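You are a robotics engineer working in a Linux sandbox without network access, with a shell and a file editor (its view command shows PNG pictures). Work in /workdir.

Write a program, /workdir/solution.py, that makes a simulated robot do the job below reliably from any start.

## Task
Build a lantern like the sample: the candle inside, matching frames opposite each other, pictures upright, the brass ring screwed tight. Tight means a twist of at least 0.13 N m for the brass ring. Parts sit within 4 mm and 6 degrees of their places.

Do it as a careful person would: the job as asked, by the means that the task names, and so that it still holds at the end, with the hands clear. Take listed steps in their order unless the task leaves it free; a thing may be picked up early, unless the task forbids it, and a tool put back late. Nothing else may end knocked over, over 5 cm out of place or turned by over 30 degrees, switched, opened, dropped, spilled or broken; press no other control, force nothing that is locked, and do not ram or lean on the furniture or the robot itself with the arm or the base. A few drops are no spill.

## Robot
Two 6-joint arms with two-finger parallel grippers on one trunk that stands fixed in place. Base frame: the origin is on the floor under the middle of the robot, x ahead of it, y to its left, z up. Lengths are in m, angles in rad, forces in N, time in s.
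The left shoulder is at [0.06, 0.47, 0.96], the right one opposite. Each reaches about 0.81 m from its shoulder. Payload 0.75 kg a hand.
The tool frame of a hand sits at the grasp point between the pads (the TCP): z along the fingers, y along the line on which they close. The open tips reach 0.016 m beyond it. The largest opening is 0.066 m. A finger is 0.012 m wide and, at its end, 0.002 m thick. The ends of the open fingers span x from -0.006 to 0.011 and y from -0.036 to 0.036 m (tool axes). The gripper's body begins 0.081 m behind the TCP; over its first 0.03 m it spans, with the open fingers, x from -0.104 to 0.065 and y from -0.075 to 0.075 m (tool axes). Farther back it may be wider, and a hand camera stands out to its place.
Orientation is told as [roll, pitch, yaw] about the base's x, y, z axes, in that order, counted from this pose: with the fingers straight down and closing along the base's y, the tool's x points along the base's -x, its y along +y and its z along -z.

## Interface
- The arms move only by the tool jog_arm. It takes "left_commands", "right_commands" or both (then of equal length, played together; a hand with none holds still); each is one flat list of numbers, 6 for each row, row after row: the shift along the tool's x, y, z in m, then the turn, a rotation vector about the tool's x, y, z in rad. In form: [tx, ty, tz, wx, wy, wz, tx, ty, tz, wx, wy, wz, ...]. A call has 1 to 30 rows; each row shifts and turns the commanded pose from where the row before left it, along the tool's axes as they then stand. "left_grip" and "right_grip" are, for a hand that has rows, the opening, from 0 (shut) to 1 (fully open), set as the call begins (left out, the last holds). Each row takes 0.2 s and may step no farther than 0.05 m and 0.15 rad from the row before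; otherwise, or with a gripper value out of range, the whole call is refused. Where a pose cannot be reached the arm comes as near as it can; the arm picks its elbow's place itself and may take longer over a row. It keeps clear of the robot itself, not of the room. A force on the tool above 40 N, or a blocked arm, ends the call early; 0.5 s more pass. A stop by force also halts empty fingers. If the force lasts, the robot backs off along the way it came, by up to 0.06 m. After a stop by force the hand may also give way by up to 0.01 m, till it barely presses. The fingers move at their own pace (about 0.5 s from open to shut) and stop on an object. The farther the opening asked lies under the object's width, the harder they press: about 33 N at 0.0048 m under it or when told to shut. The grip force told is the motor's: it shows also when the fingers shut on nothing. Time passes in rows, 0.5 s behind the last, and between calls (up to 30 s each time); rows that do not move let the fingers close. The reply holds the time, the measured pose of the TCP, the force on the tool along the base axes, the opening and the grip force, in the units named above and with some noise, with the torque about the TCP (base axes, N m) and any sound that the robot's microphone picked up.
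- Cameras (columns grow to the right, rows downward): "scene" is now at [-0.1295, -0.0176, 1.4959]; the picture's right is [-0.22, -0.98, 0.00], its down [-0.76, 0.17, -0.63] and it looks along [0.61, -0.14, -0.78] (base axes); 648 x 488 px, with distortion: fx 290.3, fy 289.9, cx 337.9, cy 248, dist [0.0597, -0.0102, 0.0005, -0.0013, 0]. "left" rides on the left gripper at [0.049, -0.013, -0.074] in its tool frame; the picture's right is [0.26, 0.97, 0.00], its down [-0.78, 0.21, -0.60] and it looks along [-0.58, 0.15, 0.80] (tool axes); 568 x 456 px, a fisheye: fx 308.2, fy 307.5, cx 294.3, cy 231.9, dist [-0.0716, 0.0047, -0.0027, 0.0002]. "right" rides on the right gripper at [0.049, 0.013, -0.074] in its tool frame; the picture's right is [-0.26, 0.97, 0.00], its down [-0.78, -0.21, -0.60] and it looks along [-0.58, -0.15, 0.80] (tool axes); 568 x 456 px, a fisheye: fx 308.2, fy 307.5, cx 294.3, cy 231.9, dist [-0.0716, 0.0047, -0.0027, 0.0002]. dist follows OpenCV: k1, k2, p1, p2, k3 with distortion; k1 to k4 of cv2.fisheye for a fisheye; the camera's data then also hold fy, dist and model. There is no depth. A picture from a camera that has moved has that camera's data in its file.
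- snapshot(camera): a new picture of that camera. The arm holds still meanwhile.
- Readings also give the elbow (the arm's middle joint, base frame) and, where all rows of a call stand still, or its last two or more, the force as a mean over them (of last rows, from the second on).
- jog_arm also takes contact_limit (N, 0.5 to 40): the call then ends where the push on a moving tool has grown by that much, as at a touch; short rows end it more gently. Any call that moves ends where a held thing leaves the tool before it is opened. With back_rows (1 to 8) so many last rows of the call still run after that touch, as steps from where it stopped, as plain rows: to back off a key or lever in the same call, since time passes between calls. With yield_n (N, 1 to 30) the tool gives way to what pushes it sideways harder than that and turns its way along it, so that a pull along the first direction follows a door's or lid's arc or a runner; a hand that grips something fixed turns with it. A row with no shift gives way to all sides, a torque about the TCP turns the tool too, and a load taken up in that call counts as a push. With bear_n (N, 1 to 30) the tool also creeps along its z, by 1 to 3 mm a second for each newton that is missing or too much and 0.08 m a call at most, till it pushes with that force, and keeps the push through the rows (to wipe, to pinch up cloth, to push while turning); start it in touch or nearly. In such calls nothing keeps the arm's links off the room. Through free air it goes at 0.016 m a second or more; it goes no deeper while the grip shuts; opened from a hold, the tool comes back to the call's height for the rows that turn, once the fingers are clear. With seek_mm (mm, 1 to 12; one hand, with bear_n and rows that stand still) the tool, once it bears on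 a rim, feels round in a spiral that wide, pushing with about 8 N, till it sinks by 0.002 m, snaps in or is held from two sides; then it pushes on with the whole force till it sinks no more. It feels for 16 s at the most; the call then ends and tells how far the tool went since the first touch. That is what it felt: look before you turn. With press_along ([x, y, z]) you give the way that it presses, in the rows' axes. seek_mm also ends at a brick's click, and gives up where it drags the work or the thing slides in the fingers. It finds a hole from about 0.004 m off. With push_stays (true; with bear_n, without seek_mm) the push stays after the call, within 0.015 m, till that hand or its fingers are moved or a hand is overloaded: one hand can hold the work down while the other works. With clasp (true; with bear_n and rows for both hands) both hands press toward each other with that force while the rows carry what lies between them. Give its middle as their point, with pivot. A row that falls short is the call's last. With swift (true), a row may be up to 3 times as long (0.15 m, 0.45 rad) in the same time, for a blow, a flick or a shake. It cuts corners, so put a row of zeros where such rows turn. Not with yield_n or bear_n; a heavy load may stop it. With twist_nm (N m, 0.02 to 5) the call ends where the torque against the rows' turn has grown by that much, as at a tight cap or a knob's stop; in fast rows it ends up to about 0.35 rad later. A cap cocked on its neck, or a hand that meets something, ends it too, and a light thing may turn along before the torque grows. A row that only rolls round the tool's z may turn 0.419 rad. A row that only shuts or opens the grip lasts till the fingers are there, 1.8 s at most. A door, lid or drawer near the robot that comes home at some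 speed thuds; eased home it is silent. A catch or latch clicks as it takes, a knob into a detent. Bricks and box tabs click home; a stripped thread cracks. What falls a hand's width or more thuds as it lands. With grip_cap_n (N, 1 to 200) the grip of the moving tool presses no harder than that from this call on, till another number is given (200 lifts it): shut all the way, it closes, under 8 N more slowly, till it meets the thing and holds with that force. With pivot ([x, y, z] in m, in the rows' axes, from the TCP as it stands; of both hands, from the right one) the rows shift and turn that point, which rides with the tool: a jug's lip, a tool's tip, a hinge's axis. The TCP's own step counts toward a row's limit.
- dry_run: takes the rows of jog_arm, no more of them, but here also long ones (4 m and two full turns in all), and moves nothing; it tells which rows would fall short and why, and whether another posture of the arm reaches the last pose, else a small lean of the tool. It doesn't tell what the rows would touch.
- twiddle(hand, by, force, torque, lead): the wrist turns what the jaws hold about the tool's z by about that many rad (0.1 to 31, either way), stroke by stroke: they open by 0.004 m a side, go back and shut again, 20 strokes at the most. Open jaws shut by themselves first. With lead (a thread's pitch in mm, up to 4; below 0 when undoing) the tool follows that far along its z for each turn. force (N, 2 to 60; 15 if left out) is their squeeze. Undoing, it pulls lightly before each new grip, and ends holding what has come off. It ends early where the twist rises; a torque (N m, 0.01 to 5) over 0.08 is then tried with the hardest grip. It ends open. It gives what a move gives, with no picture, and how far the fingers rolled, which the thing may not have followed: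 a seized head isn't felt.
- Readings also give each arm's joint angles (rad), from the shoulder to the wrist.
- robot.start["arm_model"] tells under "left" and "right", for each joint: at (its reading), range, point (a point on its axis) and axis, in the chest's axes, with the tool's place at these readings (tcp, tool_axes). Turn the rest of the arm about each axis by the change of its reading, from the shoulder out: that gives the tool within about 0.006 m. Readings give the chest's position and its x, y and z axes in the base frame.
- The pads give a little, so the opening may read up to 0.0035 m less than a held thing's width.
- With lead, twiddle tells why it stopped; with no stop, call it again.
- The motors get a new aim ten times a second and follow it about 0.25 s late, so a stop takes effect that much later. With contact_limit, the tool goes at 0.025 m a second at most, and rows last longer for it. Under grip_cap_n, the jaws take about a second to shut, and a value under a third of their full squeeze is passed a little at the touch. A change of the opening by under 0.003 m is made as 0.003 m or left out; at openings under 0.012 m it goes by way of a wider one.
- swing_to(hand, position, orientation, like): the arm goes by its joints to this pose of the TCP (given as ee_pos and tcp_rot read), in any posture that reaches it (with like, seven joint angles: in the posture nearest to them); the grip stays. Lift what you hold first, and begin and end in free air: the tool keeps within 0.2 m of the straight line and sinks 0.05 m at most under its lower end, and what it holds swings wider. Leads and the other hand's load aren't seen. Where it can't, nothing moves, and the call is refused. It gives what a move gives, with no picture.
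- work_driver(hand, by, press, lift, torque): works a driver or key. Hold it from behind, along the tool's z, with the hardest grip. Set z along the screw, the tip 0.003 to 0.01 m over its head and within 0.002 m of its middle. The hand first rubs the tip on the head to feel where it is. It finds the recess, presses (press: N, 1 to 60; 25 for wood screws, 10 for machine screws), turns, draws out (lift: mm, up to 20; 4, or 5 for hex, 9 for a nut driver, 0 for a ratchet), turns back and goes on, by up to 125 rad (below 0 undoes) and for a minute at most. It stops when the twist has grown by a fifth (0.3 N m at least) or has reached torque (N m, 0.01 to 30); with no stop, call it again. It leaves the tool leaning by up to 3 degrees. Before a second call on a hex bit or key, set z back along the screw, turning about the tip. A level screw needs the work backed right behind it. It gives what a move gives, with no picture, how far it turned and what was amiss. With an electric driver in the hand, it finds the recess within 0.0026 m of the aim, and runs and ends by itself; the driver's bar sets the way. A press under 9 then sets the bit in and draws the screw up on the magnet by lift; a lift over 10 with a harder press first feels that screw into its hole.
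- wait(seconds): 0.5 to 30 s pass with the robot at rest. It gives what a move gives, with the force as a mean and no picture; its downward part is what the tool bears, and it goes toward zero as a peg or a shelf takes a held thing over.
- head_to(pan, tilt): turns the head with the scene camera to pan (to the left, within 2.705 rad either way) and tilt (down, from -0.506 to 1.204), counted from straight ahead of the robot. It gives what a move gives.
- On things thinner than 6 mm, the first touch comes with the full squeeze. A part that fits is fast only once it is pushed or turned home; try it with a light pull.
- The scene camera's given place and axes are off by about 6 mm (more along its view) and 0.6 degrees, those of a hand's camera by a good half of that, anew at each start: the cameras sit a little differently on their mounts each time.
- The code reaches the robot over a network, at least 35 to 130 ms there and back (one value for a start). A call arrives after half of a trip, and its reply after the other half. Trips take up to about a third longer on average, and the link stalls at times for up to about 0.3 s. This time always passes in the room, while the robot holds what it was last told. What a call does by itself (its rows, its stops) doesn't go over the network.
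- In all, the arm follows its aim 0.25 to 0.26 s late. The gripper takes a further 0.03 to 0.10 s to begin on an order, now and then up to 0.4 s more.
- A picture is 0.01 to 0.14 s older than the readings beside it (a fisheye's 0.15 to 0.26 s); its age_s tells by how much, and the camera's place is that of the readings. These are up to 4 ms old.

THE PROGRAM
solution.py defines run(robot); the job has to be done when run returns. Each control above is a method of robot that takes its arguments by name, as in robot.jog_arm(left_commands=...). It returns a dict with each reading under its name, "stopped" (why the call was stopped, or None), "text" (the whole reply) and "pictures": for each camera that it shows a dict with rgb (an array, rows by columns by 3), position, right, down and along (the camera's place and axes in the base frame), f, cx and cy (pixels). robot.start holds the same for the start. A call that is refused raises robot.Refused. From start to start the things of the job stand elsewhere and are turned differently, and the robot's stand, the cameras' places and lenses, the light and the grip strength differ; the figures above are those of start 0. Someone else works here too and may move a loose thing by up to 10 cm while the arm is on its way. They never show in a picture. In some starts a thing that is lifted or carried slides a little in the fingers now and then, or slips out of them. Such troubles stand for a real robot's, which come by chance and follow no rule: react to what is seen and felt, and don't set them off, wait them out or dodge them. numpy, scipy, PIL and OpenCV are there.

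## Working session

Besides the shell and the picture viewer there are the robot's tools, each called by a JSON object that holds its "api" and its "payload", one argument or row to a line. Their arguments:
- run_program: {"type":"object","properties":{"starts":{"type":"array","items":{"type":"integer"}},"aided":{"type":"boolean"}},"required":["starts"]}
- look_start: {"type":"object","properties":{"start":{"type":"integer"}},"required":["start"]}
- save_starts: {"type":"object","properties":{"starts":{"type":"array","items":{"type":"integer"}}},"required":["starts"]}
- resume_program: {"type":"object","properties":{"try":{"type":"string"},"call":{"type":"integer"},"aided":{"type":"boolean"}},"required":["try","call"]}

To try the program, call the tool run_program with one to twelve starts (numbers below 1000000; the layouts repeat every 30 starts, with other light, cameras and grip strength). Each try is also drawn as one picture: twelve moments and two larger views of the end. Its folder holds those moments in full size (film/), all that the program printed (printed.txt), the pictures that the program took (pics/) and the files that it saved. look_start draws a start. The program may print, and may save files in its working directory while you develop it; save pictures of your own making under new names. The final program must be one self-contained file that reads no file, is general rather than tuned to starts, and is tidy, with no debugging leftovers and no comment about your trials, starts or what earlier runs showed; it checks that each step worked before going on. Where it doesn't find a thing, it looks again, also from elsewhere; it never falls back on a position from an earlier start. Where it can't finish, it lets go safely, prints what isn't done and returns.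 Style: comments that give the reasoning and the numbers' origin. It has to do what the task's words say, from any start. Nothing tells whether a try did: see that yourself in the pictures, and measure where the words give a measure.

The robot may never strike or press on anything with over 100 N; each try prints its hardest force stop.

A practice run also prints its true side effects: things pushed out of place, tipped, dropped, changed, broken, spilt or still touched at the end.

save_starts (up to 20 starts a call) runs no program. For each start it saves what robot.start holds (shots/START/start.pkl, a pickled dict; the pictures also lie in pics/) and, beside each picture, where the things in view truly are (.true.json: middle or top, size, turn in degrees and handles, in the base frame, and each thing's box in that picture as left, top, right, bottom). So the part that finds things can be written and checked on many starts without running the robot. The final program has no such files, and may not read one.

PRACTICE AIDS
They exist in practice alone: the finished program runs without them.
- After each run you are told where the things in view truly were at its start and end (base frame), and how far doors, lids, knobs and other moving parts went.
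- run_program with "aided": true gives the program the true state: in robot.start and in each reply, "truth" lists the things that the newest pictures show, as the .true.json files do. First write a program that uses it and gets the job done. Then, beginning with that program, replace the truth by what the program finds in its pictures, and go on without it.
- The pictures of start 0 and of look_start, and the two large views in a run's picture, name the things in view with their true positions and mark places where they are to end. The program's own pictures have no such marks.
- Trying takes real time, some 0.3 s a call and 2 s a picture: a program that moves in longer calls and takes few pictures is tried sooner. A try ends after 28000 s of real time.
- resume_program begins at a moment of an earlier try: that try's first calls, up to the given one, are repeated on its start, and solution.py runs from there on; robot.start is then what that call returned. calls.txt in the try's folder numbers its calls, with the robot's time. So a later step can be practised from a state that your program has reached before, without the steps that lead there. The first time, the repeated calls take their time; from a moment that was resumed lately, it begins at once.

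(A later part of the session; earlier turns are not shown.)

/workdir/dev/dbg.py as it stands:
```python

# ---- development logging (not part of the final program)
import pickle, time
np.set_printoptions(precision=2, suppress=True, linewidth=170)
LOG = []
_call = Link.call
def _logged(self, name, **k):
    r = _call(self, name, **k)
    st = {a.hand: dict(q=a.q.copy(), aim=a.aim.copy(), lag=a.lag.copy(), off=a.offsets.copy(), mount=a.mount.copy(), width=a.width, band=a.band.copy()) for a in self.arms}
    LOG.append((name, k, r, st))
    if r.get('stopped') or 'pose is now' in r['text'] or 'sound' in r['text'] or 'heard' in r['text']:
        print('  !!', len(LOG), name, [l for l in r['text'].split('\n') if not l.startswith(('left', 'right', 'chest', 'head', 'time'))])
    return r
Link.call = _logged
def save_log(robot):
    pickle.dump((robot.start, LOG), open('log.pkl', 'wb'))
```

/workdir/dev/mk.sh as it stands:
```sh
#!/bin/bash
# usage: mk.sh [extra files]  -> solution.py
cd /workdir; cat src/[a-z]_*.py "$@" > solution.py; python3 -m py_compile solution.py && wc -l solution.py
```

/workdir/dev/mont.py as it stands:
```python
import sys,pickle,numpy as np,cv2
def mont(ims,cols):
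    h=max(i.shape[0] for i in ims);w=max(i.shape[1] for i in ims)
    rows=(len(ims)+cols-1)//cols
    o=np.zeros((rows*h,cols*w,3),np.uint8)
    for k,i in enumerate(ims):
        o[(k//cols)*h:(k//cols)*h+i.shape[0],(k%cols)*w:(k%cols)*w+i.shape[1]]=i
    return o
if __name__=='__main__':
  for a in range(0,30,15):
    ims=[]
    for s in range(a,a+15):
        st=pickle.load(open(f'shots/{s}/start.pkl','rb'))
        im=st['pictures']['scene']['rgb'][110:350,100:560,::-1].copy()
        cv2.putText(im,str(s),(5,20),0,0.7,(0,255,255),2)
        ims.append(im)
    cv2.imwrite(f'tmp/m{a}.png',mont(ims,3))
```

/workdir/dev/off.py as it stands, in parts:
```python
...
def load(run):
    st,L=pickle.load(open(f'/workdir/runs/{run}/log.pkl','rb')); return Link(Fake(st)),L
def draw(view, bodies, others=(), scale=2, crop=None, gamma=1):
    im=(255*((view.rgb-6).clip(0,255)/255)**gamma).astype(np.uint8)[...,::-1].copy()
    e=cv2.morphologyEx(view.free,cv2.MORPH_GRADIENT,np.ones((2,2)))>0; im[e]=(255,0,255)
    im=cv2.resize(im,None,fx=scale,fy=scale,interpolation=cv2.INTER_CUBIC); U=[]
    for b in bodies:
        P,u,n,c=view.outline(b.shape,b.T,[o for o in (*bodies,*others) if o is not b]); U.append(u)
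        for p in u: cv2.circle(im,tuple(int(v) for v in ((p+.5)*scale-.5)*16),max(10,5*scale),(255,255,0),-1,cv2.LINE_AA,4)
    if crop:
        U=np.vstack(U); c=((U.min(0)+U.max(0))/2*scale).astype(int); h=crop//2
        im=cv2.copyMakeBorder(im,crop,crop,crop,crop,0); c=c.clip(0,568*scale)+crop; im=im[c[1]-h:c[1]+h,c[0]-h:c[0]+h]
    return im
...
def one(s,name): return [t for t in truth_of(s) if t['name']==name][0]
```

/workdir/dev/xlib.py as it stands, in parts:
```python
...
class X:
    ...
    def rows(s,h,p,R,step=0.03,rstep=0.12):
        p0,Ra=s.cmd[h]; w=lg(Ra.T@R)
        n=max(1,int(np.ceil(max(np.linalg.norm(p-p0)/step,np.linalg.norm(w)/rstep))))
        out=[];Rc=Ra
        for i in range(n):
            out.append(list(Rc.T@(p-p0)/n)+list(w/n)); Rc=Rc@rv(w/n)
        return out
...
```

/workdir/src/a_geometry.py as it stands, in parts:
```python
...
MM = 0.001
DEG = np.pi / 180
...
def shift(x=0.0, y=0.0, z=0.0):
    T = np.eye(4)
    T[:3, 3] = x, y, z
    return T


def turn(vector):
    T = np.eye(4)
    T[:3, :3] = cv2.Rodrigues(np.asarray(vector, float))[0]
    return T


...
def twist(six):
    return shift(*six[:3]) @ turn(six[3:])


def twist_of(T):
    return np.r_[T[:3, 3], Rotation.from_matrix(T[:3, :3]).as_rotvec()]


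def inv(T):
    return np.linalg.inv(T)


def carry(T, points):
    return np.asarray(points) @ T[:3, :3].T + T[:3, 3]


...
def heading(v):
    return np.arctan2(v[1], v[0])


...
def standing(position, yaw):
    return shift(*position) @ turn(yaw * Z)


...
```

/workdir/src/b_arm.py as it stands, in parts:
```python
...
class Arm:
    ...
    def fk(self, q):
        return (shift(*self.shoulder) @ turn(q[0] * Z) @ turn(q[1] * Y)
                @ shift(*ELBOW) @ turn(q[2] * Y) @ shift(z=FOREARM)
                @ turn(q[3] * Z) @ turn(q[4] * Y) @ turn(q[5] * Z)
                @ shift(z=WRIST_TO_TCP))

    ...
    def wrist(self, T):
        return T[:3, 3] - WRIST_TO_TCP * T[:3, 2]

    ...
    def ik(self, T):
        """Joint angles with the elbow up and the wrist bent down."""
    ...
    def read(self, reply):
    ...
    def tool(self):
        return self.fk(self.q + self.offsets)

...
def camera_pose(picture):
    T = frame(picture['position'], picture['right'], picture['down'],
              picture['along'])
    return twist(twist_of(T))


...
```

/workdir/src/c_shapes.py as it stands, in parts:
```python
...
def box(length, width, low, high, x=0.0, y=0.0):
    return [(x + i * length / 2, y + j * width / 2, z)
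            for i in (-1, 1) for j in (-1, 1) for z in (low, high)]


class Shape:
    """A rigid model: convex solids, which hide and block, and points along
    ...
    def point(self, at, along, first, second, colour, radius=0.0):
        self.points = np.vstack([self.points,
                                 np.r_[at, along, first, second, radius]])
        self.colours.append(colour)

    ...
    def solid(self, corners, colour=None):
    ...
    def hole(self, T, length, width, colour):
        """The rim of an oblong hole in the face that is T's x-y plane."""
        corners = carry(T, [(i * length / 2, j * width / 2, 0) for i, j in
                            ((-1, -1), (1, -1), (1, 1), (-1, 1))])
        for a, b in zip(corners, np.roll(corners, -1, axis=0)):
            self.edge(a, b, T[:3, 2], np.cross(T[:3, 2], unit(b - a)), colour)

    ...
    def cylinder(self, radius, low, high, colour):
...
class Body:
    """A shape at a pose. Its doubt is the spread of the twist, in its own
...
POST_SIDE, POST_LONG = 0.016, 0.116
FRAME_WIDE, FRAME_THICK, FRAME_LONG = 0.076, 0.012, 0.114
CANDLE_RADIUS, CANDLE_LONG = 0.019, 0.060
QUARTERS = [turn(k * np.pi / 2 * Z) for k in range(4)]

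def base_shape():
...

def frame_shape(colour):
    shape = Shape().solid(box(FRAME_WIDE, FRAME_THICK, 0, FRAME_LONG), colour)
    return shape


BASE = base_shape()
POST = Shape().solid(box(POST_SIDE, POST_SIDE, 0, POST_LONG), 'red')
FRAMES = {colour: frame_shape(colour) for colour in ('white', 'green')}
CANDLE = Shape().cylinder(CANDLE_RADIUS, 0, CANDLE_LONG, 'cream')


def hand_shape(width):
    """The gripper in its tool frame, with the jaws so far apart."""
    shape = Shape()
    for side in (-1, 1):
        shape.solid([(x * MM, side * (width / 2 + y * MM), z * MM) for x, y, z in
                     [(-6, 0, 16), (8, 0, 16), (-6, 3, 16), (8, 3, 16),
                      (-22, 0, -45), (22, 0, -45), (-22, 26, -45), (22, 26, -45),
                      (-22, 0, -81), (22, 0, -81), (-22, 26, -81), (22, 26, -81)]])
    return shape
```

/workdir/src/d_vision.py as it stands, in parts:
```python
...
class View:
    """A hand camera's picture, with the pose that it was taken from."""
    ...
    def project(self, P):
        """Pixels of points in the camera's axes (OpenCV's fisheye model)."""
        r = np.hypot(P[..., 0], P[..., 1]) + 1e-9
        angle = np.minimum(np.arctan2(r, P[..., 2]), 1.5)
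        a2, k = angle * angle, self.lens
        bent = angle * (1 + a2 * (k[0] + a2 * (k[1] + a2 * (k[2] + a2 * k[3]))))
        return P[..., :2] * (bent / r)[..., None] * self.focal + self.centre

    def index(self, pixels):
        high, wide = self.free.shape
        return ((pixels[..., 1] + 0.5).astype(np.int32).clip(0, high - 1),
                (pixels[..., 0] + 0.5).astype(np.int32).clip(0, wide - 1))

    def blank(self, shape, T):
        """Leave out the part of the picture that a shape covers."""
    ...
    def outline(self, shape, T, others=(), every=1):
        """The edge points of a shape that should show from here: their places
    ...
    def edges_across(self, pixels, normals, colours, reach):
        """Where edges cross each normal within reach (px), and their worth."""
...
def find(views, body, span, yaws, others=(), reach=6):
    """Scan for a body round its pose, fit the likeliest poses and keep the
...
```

View /workdir/tmp/a.png

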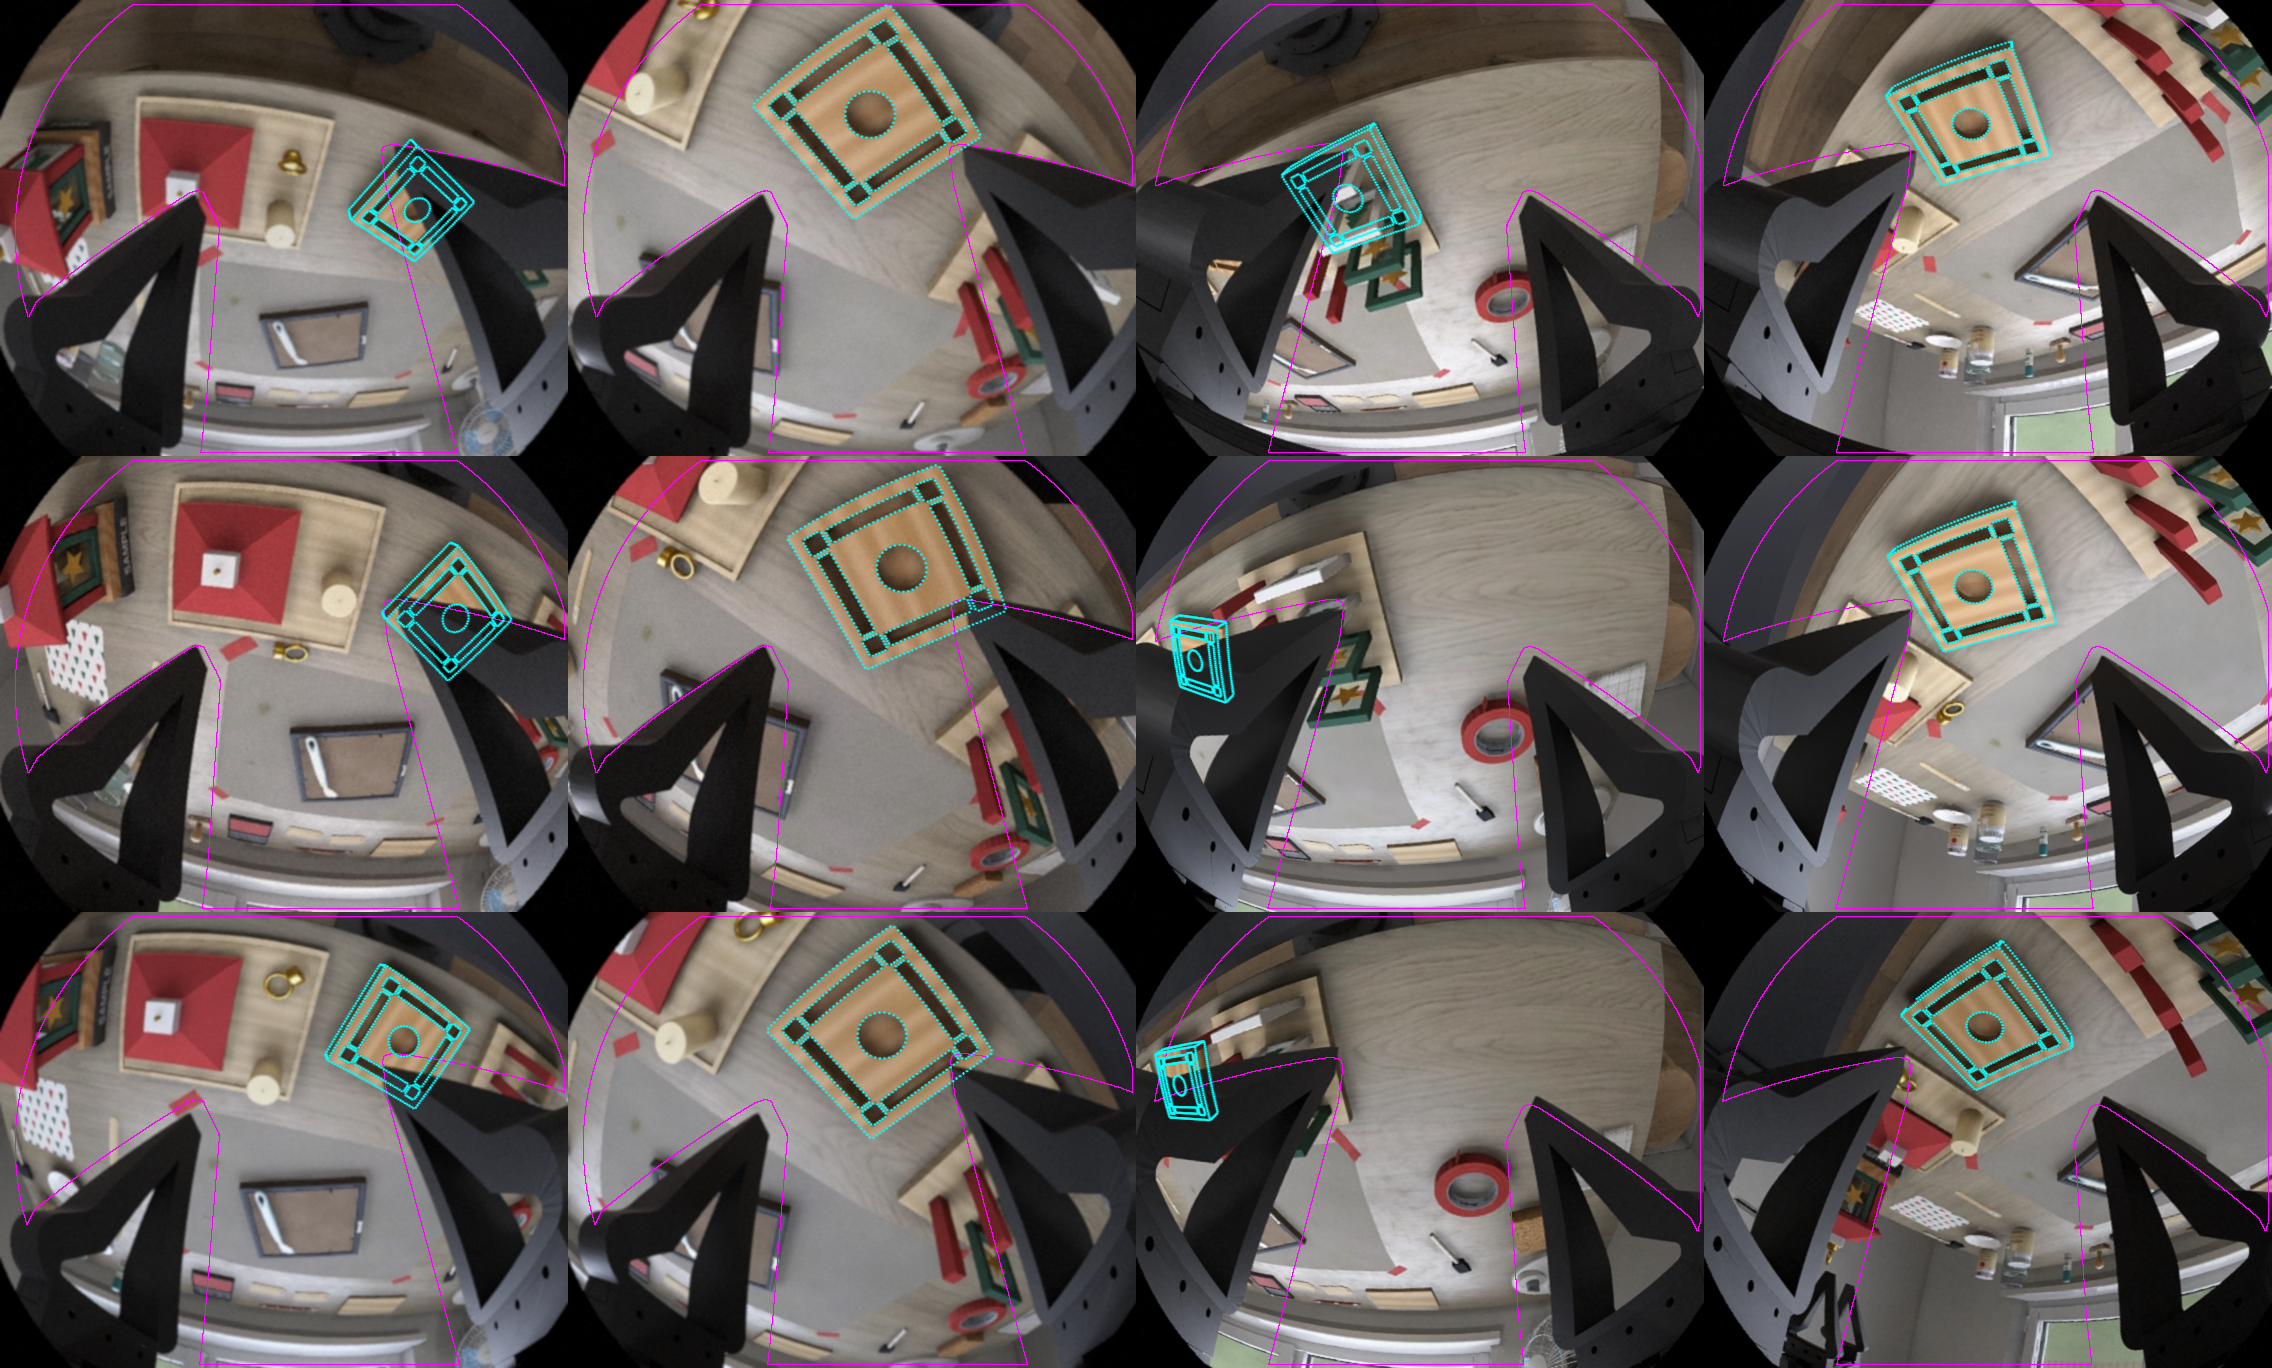

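```bash
cd /workdir/src
cat > e_survey.py <<'E'

# ------------------------------------------------------------- calibration

def doubt(across, up, lean, yaw):
    """A doubt from millimetres and degrees."""
    return np.array([across * MM, across * MM, up * MM,
                     lean * DEG, lean * DEG, yaw * DEG])


ON_TABLE = doubt(10, 0.3, 0.1, 8)
FIXED = doubt(0.01, 0.01, 0.01, 0.01)
RAW_CAMERA = doubt(20, 20, 4, 4)        # "2 to 6 degrees" off the readings
SURVEYED_CAMERA = doubt(0.8, 0.8, 0.2, 0.2)


class Survey:
    """Finds each arm's joint offsets and camera mount from pictures of the
    lantern's base, whose many sharp edges fix the camera's pose to about
    0.1 mm. Those 12 numbers an arm explain it to about 0.4 mm."""

    def __init__(self, arms):
        self.arms = arms
        self.places = []        # x, y and yaw, for each place the base has had
        self.sights = []
        self.found = np.zeros((len(arms), 12))

    def new_place(self, T):
        self.places.append([T[0, 3], T[1, 3], heading(T[:, 0])])

    def base(self, places=None, index=-1):
        x, y, yaw = (self.places if places is None else places)[index]
        return standing((x, y, TABLE), yaw)

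    def add(self, arm, q, camera_in_base, cov):
        left_over = np.diag(doubt(0.4, 0.4, 0.1, 0.1) ** 2)
        whiten = np.linalg.inv(np.linalg.cholesky(cov + left_over))
        self.sights.append((self.arms.index(arm), q, len(self.places) - 1,
                            inv(camera_in_base), whiten))
        spread = np.r_[[0.03] * 6, doubt(4, 4, 0.5, 0.5)]

        def residuals(x):
            found, places = x[:24].reshape(2, 12), x[24:].reshape(-1, 3)
            parts = [(found / spread).ravel()]
            for a, q, place, back, whiten in self.sights:
                camera = (self.arms[a].fk(q + found[a, :6])
                          @ self.arms[a].told_mount @ twist(found[a, 6:]))
                parts.append(whiten @ twist_of(
                    back @ inv(self.base(places, place)) @ camera))
            return np.concatenate(parts)

        best = least_squares(residuals, np.r_[self.found.ravel(),
                                              np.ravel(self.places)],
                             loss='soft_l1', f_scale=3, x_scale=0.01,
                             ftol=1e-3, max_nfev=8)
        self.found = best.x[:24].reshape(2, 12)
        self.places = best.x[24:].reshape(-1, 3).tolist()
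        self.residuals = best.fun[24:].reshape(-1, 6)
        for arm, found in zip(self.arms, self.found):
            arm.goal = arm.fk(arm.ik(arm.goal) - arm.offsets + found[:6])
            arm.offsets = found[:6]
            arm.mount = arm.told_mount @ twist(found[6:])

E
cat >> ../dev/off.py <<'E'
def mkview(arm,p,dbt=None,width=.066):
    q=arm.ik(camera_pose(p)@inv(arm.told_mount)); T=arm.fk(q+arm.offsets)
    v=View(p,T@arm.mount,SURVEYED_CAMERA if dbt is None else dbt); v.blank(hand_shape(width),T); v.q=q; v.tool=T
    return v
def calib008(s,verbose=False):
    link,L=load(f'008_start{s}'); t=one(s,'lantern base'); sv=Survey(link.arms)
    b=Body('base',BASE,standing([*t['centre'][:2],TABLE],t['yaw']*DEG),FIXED); V={}
    for h in ('right','left'):
        pics=[r['pictures'][h] for n,k,r,_ in L if n=='snapshot' and k['camera']==h]; arm=link.arms[h=='right']
        for p in pics[1:8]:
            v=mkview(arm,p,RAW_CAMERA); T0=v.T; cov=find([v],b,.04,np.array([-5,0,5])*DEG)
            if not sv.places: sv.new_place(b.T)
            t0=time.time(); sv.add(arm,v.q,inv(b.T)@v.T,cov[6:,6:]); b.T=sv.base()
            if verbose: print(h,f'{time.time()-t0:.2f}s',(b.T[:2,3]-t['centre'][:2])*1e3,np.sqrt(np.diag(cov))[6:]*1e3)
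        V[h]=[mkview(arm,p) for p in pics]
    return link,L,sv,V
E
cat > ../tmp/t.py <<'E'
exec(open('/workdir/dev/off.py').read())
for s in (0,2,3,8):
    link,L,sv,V=calib008(s,s==2); t=one(s,'lantern base')
    print(s,(sv.base()[:2,3]-t['centre'][:2])*1e3,np.sqrt((sv.residuals**2).mean(0)),abs(sv.residuals).max()); print(sv.found*1e3)
E
python3 ../tmp/t.py
```

```text
0 [3.32 3.95] [0.56 0.75 0.37 0.3  0.26 0.28] 1.7140821003462623
[[ -0.15  -0.7    7.46  34.19   4.29  16.89  -2.64   0.97  -5.39   0.11   1.1    3.37]
 [ -3.54   0.3   -6.33  37.67 -26.69  30.44  -1.03  -0.19   3.84   0.67   2.13   5.02]]
right 0.03s [-11.65  -0.27] [2.08 1.77 0.67 5.53 5.37 3.86]
right 0.05s [ 1.43 -6.99] [1.87 1.42 0.6  5.88 6.52 3.81]
right 0.06s [ 5.99 -9.13] [0.7  0.58 0.21 2.26 2.48 2.14]
right 0.07s [ 6.09 -7.72] [0.65 0.85 0.26 3.39 2.39 2.1 ]
right 0.06s [ 5.62 -7.9 ] [0.72 0.64 0.23 2.51 2.36 2.32]
right 0.07s [ 6.17 -7.97] [0.79 1.03 0.41 4.44 3.26 1.67]
right 0.08s [ 6.34 -7.89] [1.08 0.86 0.32 3.62 3.94 2.74]
left 0.16s [ 6.4  -8.06] [1.73 2.1  0.51 5.69 4.37 3.11]
left 0.18s [-0.44 -2.36] [1.4  1.68 0.41 5.04 3.93 2.8 ]
left 0.19s [-0.25 -2.42] [1.25 0.66 0.37 2.91 4.3  3.62]
left 0.17s [-2.87 -0.47] [0.68 0.7  0.23 2.74 2.26 2.13]
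left 0.14s [-2.73 -0.5 ] [0.61 0.71 0.25 2.51 2.18 1.86]
left 0.19s [-4.51  1.05] [0.95 0.97 0.27 3.92 3.6  2.1 ]
left 0.15s [-4.48  0.99] [1.18 0.79 0.51 3.45 4.43 2.15]
2 [-4.48  0.99] [0.71 0.77 0.45 0.26 0.35 0.48] 1.7549119050445772
[[ 12.31  -5.03   6.47 -24.7   31.   -37.8   -3.2   -0.41  -1.82   1.86   7.77   2.8 ]
 [ 30.26   7.62 -15.87 -52.67  19.51  53.4   -1.01   0.68   6.27  -0.46  -5.06   1.46]]
3 [ 2.26 -1.77] [0.43 0.64 0.47 0.28 0.22 0.23] 1.178547223802213
[[ 17.7   -3.36   1.27 -51.71  -5.67 -57.41  -1.94   3.4    4.19  -1.85   5.82  -0.32]
 [ -4.08   3.88  -5.09  -2.97   8.14  -9.44   2.02  -2.44   0.34  -1.23   0.9   -0.91]]
8 [-3.08 -0.75] [0.43 0.63 0.39 0.35 0.28 0.25] 1.064370292425405
[[-13.46  -5.33  13.35  22.16 -17.02 -30.08  -1.53  -0.88   5.76  -7.57   4.73   0.92]
 [  0.68  -1.9    3.34  -5.35  16.38 -44.45  -2.71  -1.51   1.94  -1.25  -0.06  -3.5 ]]
```

```bash
cd /workdir && cat > tmp/t.py <<'E'
exec(open('/workdir/dev/off.py').read())
link,L,sv,V=calib008(0); l,r=link.arms
S=[(rr['pictures']['right'],st) for n,k,rr,st in L if n=='snapshot' and k['camera']=='right'][8:]
ims=[]
for i,ax in((2,0),(7,0),(0,1),(4,1)):
    p,st=S[i]; v=mkview(r,p); T=l.fk(st['left']['q']+l.offsets)
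    print(carry(inv(T),v.T[:3,3]))
    a,z=np.meshgrid(np.arange(-130,130,.5),np.arange(-250,30,.5)); P=np.zeros(a.shape+(3,)); P[...,ax]=a; P[...,2]=z
    u=v.project(carry(inv(v.T)@T,P*MM)).astype(np.float32)
    im=cv2.remap((255*(p['rgb'][...,::-1]/255)**.55).astype(np.uint8),u,None,cv2.INTER_CUBIC)
    for g in range(-120,130,20): im[::3,(g+130)*2]=(0,255,255); cv2.putText(im,str(g),((g+130)*2-10,12),0,.35,(0,0,255))
    for g in range(-240,30,20): im[(g+250)*2,::3]=(0,255,255); cv2.putText(im,str(g),(0,(g+250)*2),0,.35,(0,0,255))
    ims.append(im)
cv2.imwrite('tmp/a.png',mont(ims,4))
E
python3 tmp/t.py
```

```text
[-0.   -0.31 -0.15]
[-0.18 -0.25 -0.14]
[-0.31 -0.   -0.16]
[ 0.31 -0.   -0.16]
```

View /workdir/tmp/a.png

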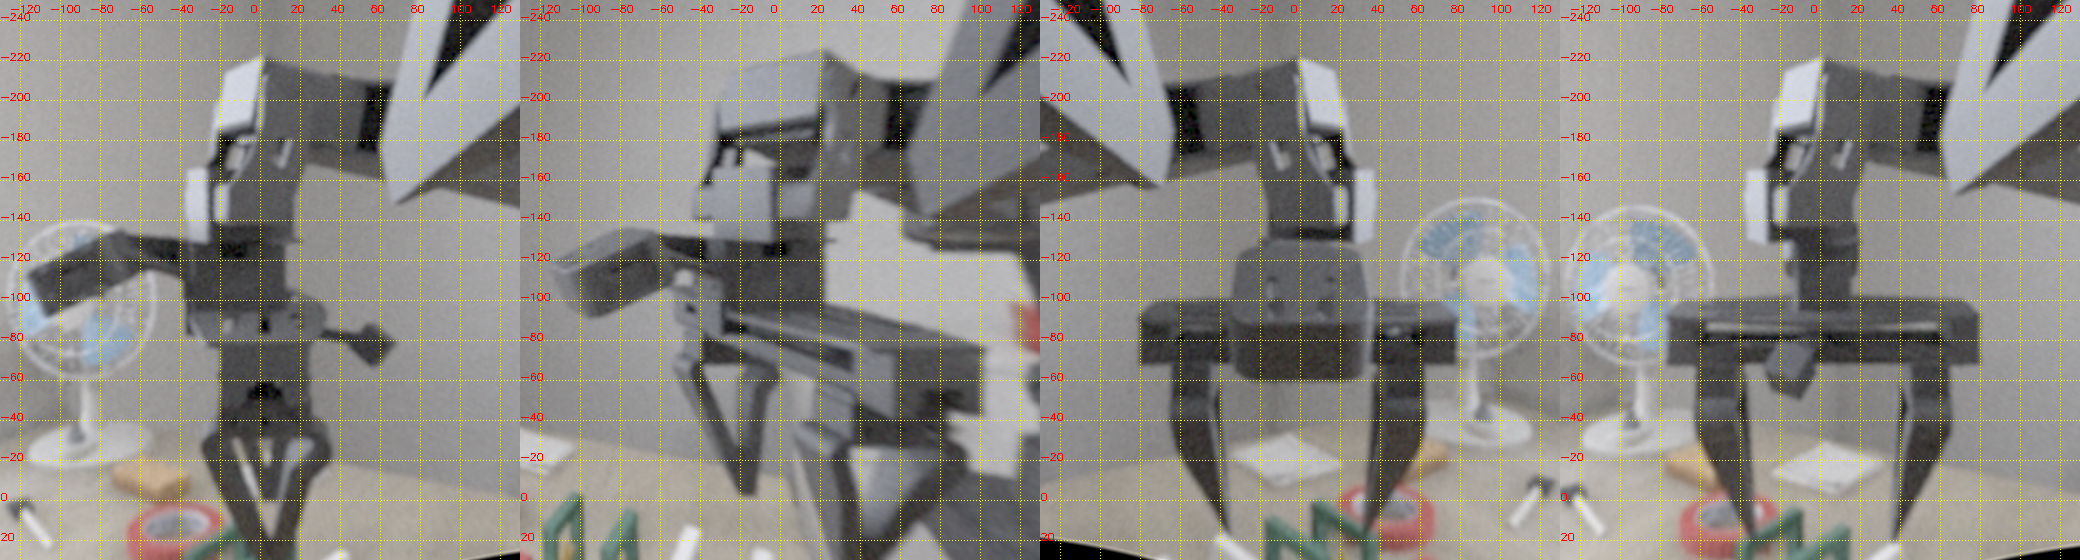

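```bash
cd /workdir/src && python3 - <<'E'
s=open('c_shapes.py').read()
a=s.index("def frame_shape(colour):")
s=s[:a]+'''def frame_shape(colour):
    shape = Shape().solid(box(FRAME_WIDE, FRAME_THICK, 0, FRAME_LONG), colour)
    for side in (-1, 1):
        shape.hole(shift(0, side * FRAME_THICK / 2, WINDOW_AT)
                   @ turn(-side * np.pi / 2 * X), *WINDOW, colour)
    return shape


def roof_shape():
    shape = Shape().solid(box(0.146, 0.146, 0.008, 0.011)
                          + box(CAP_SIDE, CAP_SIDE, 0.040, 0.040), 'red')
    shape.solid(box(0.136, 0.136, 0, 0.008), 'red')
    shape.solid(box(CAP_SIDE, CAP_SIDE, 0.040, CAP_TOP), 'white')
    return shape.cylinder(0.003, CAP_TOP, STUD_TOP, 'brass')


def ring_shape():
    """An eye nut: the eye stands on the nut, in the x-z plane."""
    shape = Shape().cylinder(NUT_RADIUS, 0, NUT_HIGH, 'brass')
    for angle in np.linspace(-70, 250, 28) * DEG:
        out = np.array([np.cos(angle), 0, np.sin(angle)])
        for side in (-1, 1):
            shape.point(EYE_AT * Z + EYE_RADIUS * out, np.cross(Y, out), Z, Z,
                        'brass', side * WIRE_RADIUS)
    shape.corners.append(np.array(box(0.036, 0.006, NUT_HIGH, 0.048)))
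    return shape


def hand_shape(width):
    """The gripper in its tool frame, with the jaws so far apart, as measured
    (mm) in the other hand's pictures: fingers, rail, camera, bracket, wrist."""
    shape = Shape()
    for side in (-1, 1):
        shape.solid([(x * MM, side * (width / 2 + y * MM), z * MM)
                     for xs, ys, z in (((-4, 9), (0, 2), 16),
                                       ((-23, 27), (1, 25), -42),
                                       ((-17, 21), (3, 27), -81))
                     for x in xs for y in ys])
    for length, wide, low, high, x in ((58, 146, -102, -81, -1),
                                       (28, 52, -88, -66, 52),
                                       (80, 50, -137, -95, -70),
                                       (66, 66, -225, -102, 0)):
        shape.solid(np.array(box(length, wide, low, high, x)) * MM)
    return shape


BASE, ROOF, RING = base_shape(), roof_shape(), ring_shape()
POST = Shape().solid(box(POST_SIDE, POST_SIDE, 0, POST_LONG), 'red')
FRAMES = {colour: frame_shape(colour) for colour in ('white', 'green')}
CANDLE = Shape().cylinder(CANDLE_RADIUS, 0, CANDLE_LONG, 'cream')
BOARD = Shape().solid(box(0.19, 0.21, 0, 0.018))
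# The board's x runs from the frames to the posts, its y along their rows.
POST_PLACES = [shift(0.068, k * 0.052, 0.007) for k in (-1.5, -0.5, 0.5, 1.5)]
FRAME_PLACES = [shift(-0.093) @ place for place in POST_PLACES]

'''
s=s.replace("QUARTERS = [",'''WINDOW, WINDOW_AT = (0.056, 0.086), 0.061
CAP_SIDE, CAP_TOP, STUD_TOP = 0.042, 0.056, 0.066
NUT_RADIUS, NUT_HIGH = 0.012, 0.013
EYE_AT, EYE_RADIUS, WIRE_RADIUS = 0.029, 0.016, 0.003
QUARTERS = [''')
open('c_shapes.py','w').write(s)
E
cd .. && cat > tmp/t.py <<'E'
exec(open('/workdir/dev/off.py').read())
link,L,sv,V=calib008(0); l,r=link.arms
def P(run): return [list(x[2]['pictures'].values())[0] for x in pickle.load(open(f'runs/{run}/log.pkl','rb'))[1] if x[0]=='snapshot']
A=P('003_start0'); B=P('007_start0')
def T_(n,z): t=one(0,n); return standing([*t['centre'][:2],z],t['yaw']*DEG)
ims=[]
def go(name,shape,T,views,d,yaws,span=.02,**k):
    b=Body(name,shape,T,d); find(views,b,span,yaws); print(name,twist_of(inv(T)@b.T)*1e3,b.support,b.seen,[ (twist_of(inv(v.tool@a.mount)@v.T)*1e3).round(1) for v,a in zip(views,k.pop('arms'))])
    for v in views: ims.append(draw(v,[b],gamma=.7,**k))
go('roof',ROOF,T_('lantern roof',.756),[mkview(r,p) for p in (A[6],B[1])],doubt(10,2,.1,8),[0],scale=1.6,crop=500,arms=[r,r])
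go('ring',RING,T_('brass ring',.756),[mkview(r,p) for p in (A[5],A[7])],doubt(10,2,.1,8),[0],scale=4,crop=500,arms=[r,r])
go('candle',CANDLE,T_('cream candle',.756),[mkview(r,p) for p in (A[5],)],doubt(10,2,.1,.1),[0],scale=3,crop=500,arms=[r])
rack=Shape()
for p in POST_PLACES: rack.add(POST,p)
for p,c in zip(FRAME_PLACES,['white','white','green','green']): rack.add(FRAMES[c],p)
go('rack',rack,T_('slotted board',.75),[mkview(l,p) for p in A[9:12]],doubt(10,2,.1,8),[0],scale=1.6,crop=500,arms=[l]*3)
cv2.imwrite('tmp/a.png',mont(ims,4))
E
python3 tmp/t.py
```

```text
Traceback (most recent call last):
  File "/workdir/tmp/t.py", line 2, in <module>
    link,L,sv,V=calib008(0); l,r=link.arms
                ~~~~~~~~^^^
  File "<string>", line 38, in calib008
  File "/workdir/src/d_vision.py", line 284, in find
    raise Trouble(f'the {body.name} is not in view')
Trouble: the base is not in view
```

View /workdir/tmp/a.png

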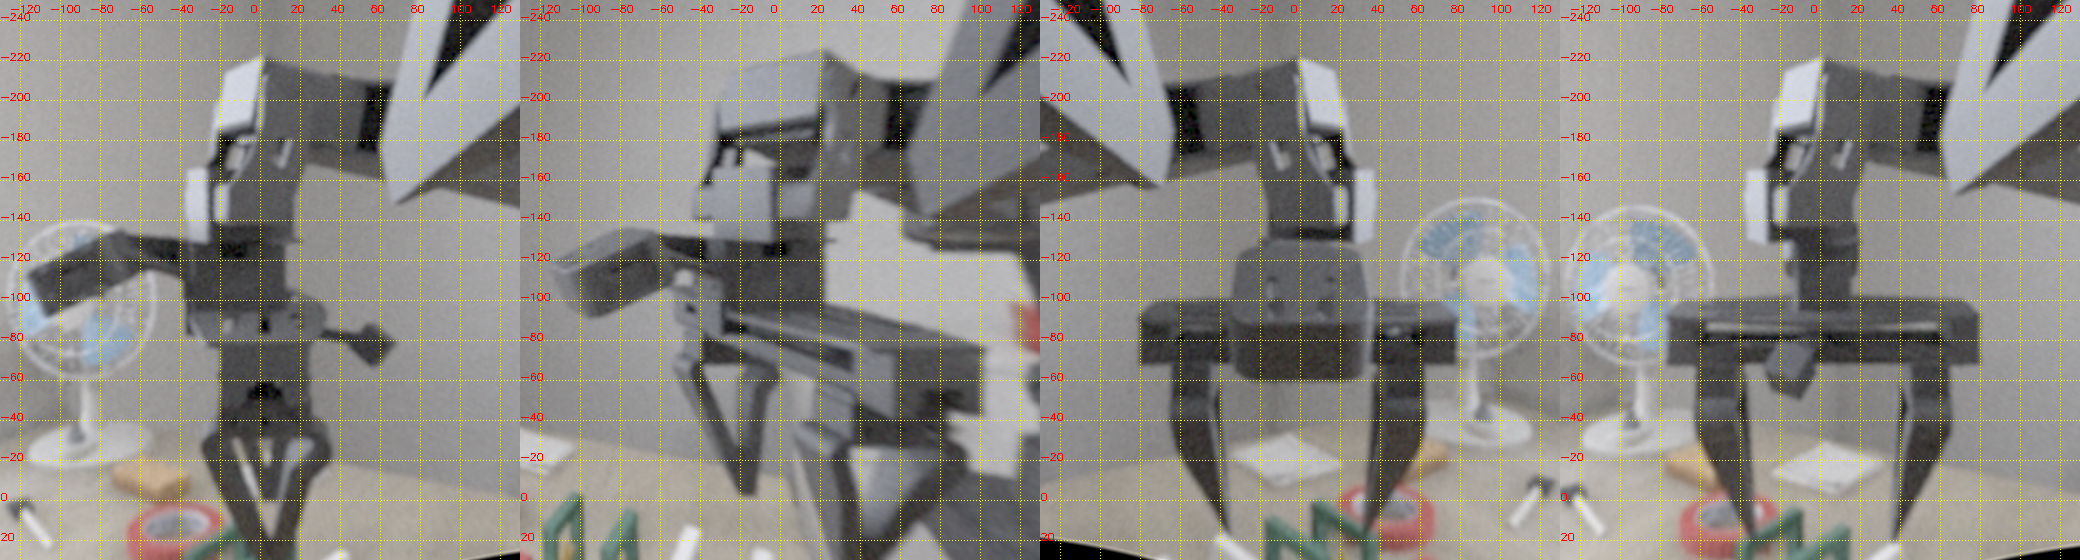

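```bash
cd /workdir && python3 - <<'E'
s=open('src/c_shapes.py').read()
s=s.replace('''def hand_shape(width):
    """The gripper in its tool frame, with the jaws so far apart, as measured
    (mm) in the other hand's pictures: fingers, rail, camera, bracket, wrist."""
''','''def finger_shape(width):
    """The fingers in the tool frame, so far apart. Their measures (mm), and
    those of the rest of the hand, are from the other hand's pictures."""
''').replace('''                     for x in xs for y in ys])
    for length''','''                     for x in xs for y in ys])
    return shape


def hand_shape(width):
    """The fingers with the rail, the camera, the bracket and the wrist."""
    shape = finger_shape(width)
    for length''')
open('src/c_shapes.py','w').write(s)
E
sed -i 's/v.blank(hand_shape(width),T)/v.blank(finger_shape(width),T)/' dev/off.py; python3 tmp/t.py
```

```text
roof [ 4.08  7.85  3.22 -2.13  0.19  2.8 ] 0.4043779615735515 622 [array([-0.1, -0.7,  1.1, -3.9,  0.7, -1.1]), array([ 0. ,  0.4, -0.7, -2.9,  0.8,  1.8])]Traceback (most recent call last):
  File "/workdir/tmp/t.py", line 10, in <module>
    go('roof',ROOF,T_('lantern roof',.756),[mkview(r,p) for p in (A[6],B[1])],doubt(10,2,.1,8),[0],scale=1.6,crop=500,arms=[r,r])
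    ~~^^^^^^^^^^^^^^^^^^^^^^^^^^^^^^^^^^^^^^^^^^^^^^^^^^^^^^^^^^^^^^^^^^^^^^^^^^^^^^^^^^^^^^^^^^^^^^^^^^^^^^^^^^^^^^^^^^^^^^^^^^^
  File "/workdir/tmp/t.py", line 9, in go
    for v in views: ims.append(draw(v,[b],gamma=.7,**k))
                               ~~~~^^^^^^^^^^^^^^^^^^^^
  File "<string>", line 20, in draw
TypeError: slice indices must be integers or None or have an __index__ method
```

```bash
cd /workdir && sed -i 's/c=c.clip(0,568\*scale)+crop/c=c.clip(0,int(568*scale))+crop/' dev/off.py; python3 tmp/t.py
```

```text
roof [ 4.08  7.85  3.22 -2.13  0.19  2.8 ] 0.4043779615735515 622 [array([-0.1, -0.7,  1.1, -3.9,  0.7, -1.1]), array([ 0. ,  0.4, -0.7, -2.9,  0.8,  1.8])]
ring [  -3.86    2.94   -4.53    0.27   -0.03 -181.17] 0.3775011970187639 217 [array([ 0.3,  0.5, -0.7, -0.2,  0.8,  0.4]), array([-0.2,  0. ,  0.2, -0.3, -1. , -0.7])]
candle [-3.26  5.4  -4.66 -0.41  0.06  0.  ] 0.8344433452898312 108 [array([ 0. ,  0.4, -0.6, -3.8,  0.7,  0.2])]
rack [-10.87   2.09  -2.95  -1.58   0.01  -4.86] 0.6739879898606284 2342 [array([-0.1,  1. , -0.2,  1.1,  2.3, -1.8]), array([1.4, 2.3, 1.6, 5.8, 2.5, 0.5]), array([ -1.3,  -3.5,  -0.7, -12.2,  -3.1,  -4.6])]
```

View /workdir/tmp/a.png

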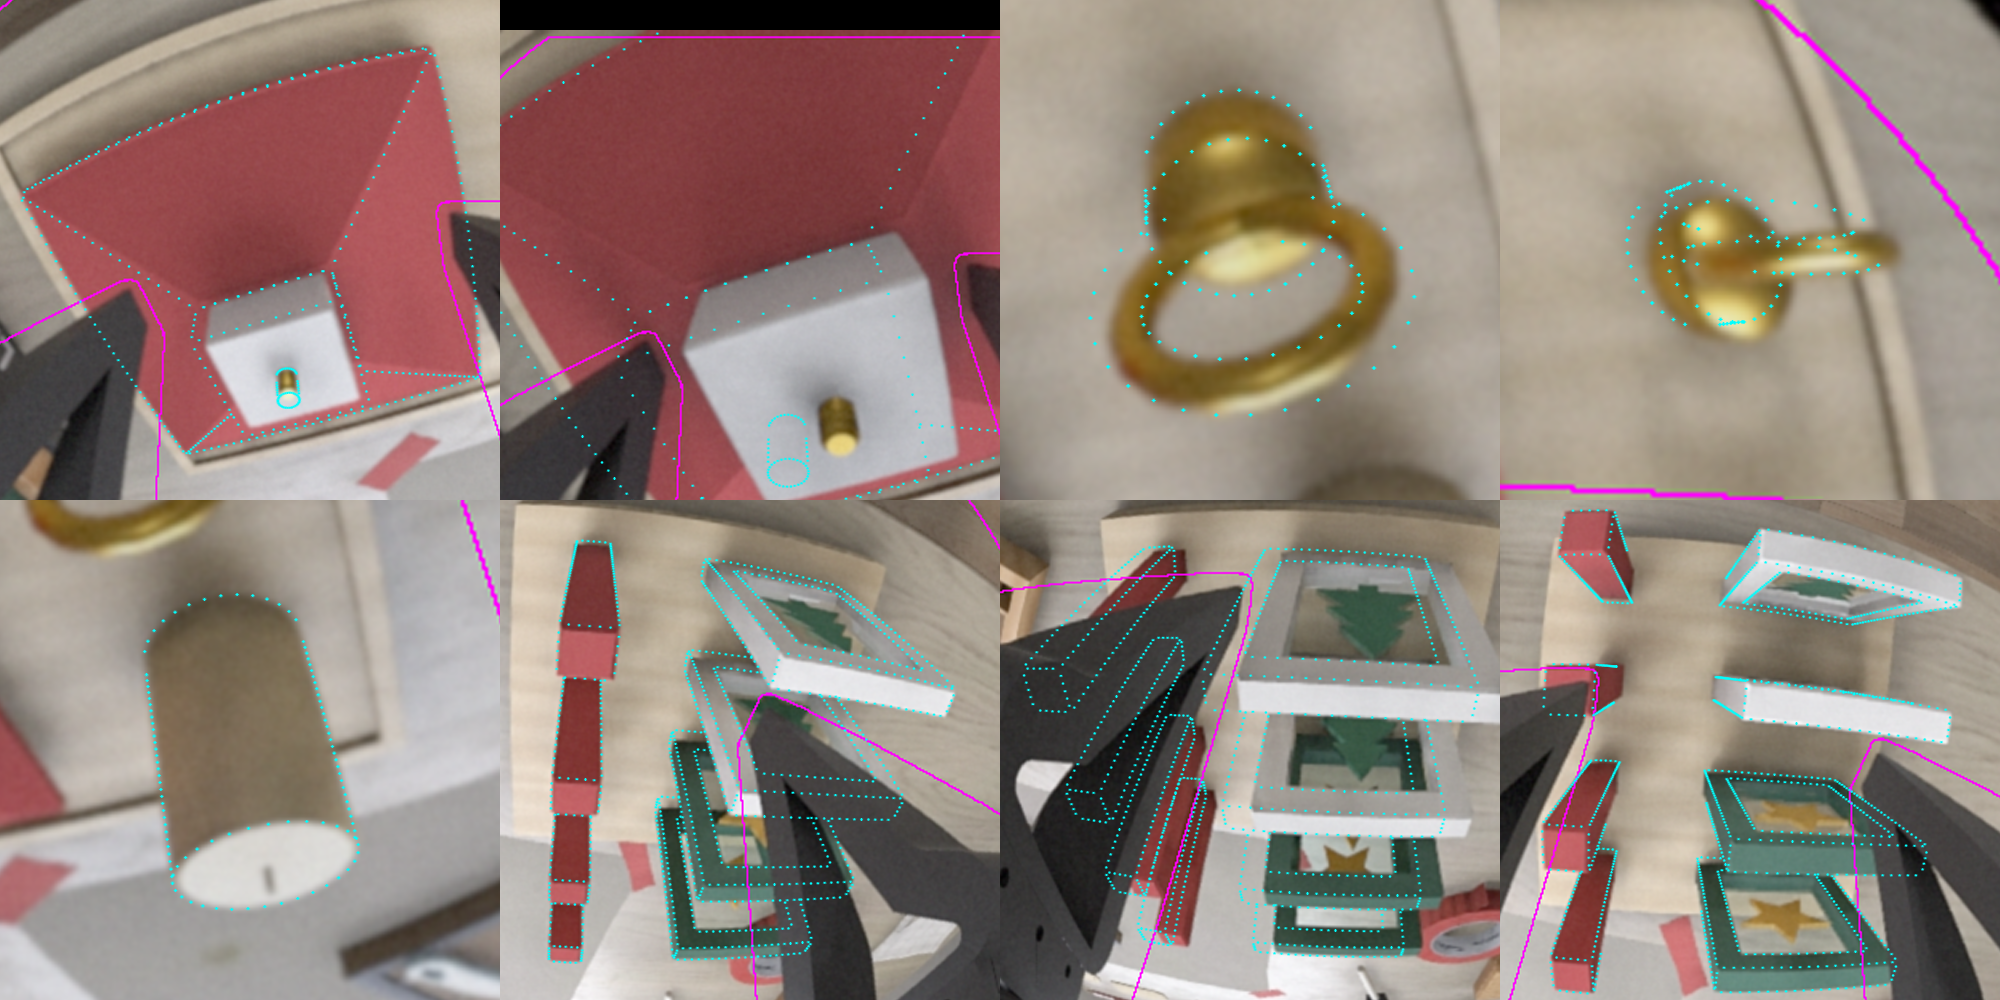

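```bash
cd /workdir && cat > tmp/t.py <<'E'
exec(open('/workdir/dev/off.py').read())
link,L,sv,V=calib008(0); l,r=link.arms
def P(run): return [list(x[2]['pictures'].values())[0] for x in pickle.load(open(f'runs/{run}/log.pkl','rb'))[1] if x[0]=='snapshot']
A=P('003_start0'); B=P('007_start0')
def T_(n,z): t=one(0,n); return standing([*t['centre'][:2],z],t['yaw']*DEG)
ims=[]
def tune(name,make,x,T,views,dbt,**k):
    x=np.array(x,float); bs=[]
    for v in views:
        b=Body(name,make(*x*MM),T,dbt); v.doubt=FIXED; find([v],b,.02,np.array([-8,0,8])*DEG,reach=10); bs.append(b)
    def score(x,keep=False):
        sh=make(*x*MM); s=0
        for v,b in zip(views,bs):
            T0=b.T; b.shape=sh; fit([v],[b],reach=4); 
            Pp,u,n,c=v.outline(sh,b.T); f=v.free[v.index(u)]>0; at,w=v.edges_across(u[f],n[f],c[f],4)
            s+=((w/.25).clip(0,1)/(1+(at/.7)**2)).max(1).mean()
            if not keep: b.T=T0
        return s/len(views)
    best=score(x,True)
    for st in (2,1,.5,.25):
        for rep in range(2):
            for i in range(len(x)):
                for d in (st,-st):
                    y=x.copy(); y[i]+=d; s=score(y)
                    if s>best+1e-4: x=y; best=score(x,True); break
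    print(name,x,best)
    for v,b in zip(views,bs): print('   ',twist_of(inv(T)@b.T)*1e3,round(b.support,2)); ims.append(draw(v,[b],gamma=.7,**k))
def roof(cap,c0,c1,st,sr,e):
    s=Shape().solid(box(.146,.146,.008,e)+box(cap,cap,c0,c0),'red'); s.solid(box(.136,.136,0,.008),'red'); s.solid(box(cap,cap,c0,c1),'white'); return s.cylinder(sr,c1,st,'brass')
tune('roof',roof,[41,40,56,66,3,11],T_('lantern roof',.756),[mkview(r,p) for p in (A[6],A[7],B[0],B[1])],doubt(10,6,2,8),scale=1.5,crop=480)
def ring(nr,nh,ea,er,wr):
    global NUT_RADIUS,NUT_HIGH,EYE_AT,EYE_RADIUS,WIRE_RADIUS
    NUT_RADIUS,NUT_HIGH,EYE_AT,EYE_RADIUS,WIRE_RADIUS=nr,nh,ea,er,wr; return ring_shape()
tune('ring',lambda nh,ea,er,wr:ring(.012,nh,ea,er,wr),[15,29,16,3],T_('brass ring',.756),[mkview(r,p) for p in (A[4],A[5],A[6],B[0])],doubt(10,6,2,8),scale=4,crop=480)
cv2.imwrite('tmp/a.png',mont(ims,4))
E
time python3 tmp/t.py
```

```text
Traceback (most recent call last):
  File "/workdir/tmp/t.py", line 30, in <module>
    tune('roof',roof,[41,40,56,66,3,11],T_('lantern roof',.756),[mkview(r,p) for p in (A[6],A[7],B[0],B[1])],doubt(10,6,2,8),scale=1.5,crop=480)
    ~~~~^^^^^^^^^^^^^^^^^^^^^^^^^^^^^^^^^^^^^^^^^^^^^^^^^^^^^^^^^^^^^^^^^^^^^^^^^^^^^^^^^^^^^^^^^^^^^^^^^^^^^^^^^^^^^^^^^^^^^^^^^^^^^^^^^^^^^^^^
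  File "/workdir/tmp/t.py", line 24, in tune
    y=x.copy(); y[i]+=d; s=score(y)
                           ~~~~~^^^
  File "/workdir/tmp/t.py", line 12, in score
    sh=make(*x*MM); s=0
  File "/workdir/tmp/t.py", line 29, in roof
    s=Shape().solid(box(.146,.146,.008,e)+box(cap,cap,c0,c0),'red'); s.solid(box(.136,.136,0,.008),'red'); s.solid(box(cap,cap,c0,c1),'white'); return s.cylinder(sr,c1,st,'brass')
                                                                                                                                                       ~~~~~~~~~~^^^^^^^^^^^^^^^^^^
  File "/workdir/src/c_shapes.py", line 58, in cylinder
    self.solid([radius * level(angle) + z * Z for z in (low, high)
    ~~~~~~~~~~^^^^^^^^^^^^^^^^^^^^^^^^^^^^^^^^^^^^^^^^^^^^^^^^^^^^
  File "/workdir/src/c_shapes.py", line 32, in solid
    hull = ConvexHull(corners)
  File "scipy/spatial/_qhull.pyx", line 2492, in scipy.spatial._qhull.ConvexHull.__init__
  File "scipy/spatial/_qhull.pyx", line 356, in scipy.spatial._qhull._Qhull.__init__
scipy.spatial._qhull.QhullError: QH6013 qhull input error: input is less than 3-dimensional since all points have the same x coordinate    0

While executing:  | qhull i Qt
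Options selected for Qhull 2020.2.r 2020/08/31:
  run-id 723633609  incidence  Qtriangulate  _pre-merge  _zero-centrum
  _max-width 0.002  Error-roundoff 5.5e-17  _one-merge 3.8e-16
  _near-inside 1.9e-15  Visible-distance 1.1e-16  U-max-coplanar 1.1e-16
  Width-outside 2.2e-16  _wide-facet 6.6e-16  _maxoutside 4.4e-16


real	0m10.909s
user	0m10.901s
sys	0m0.517s
```

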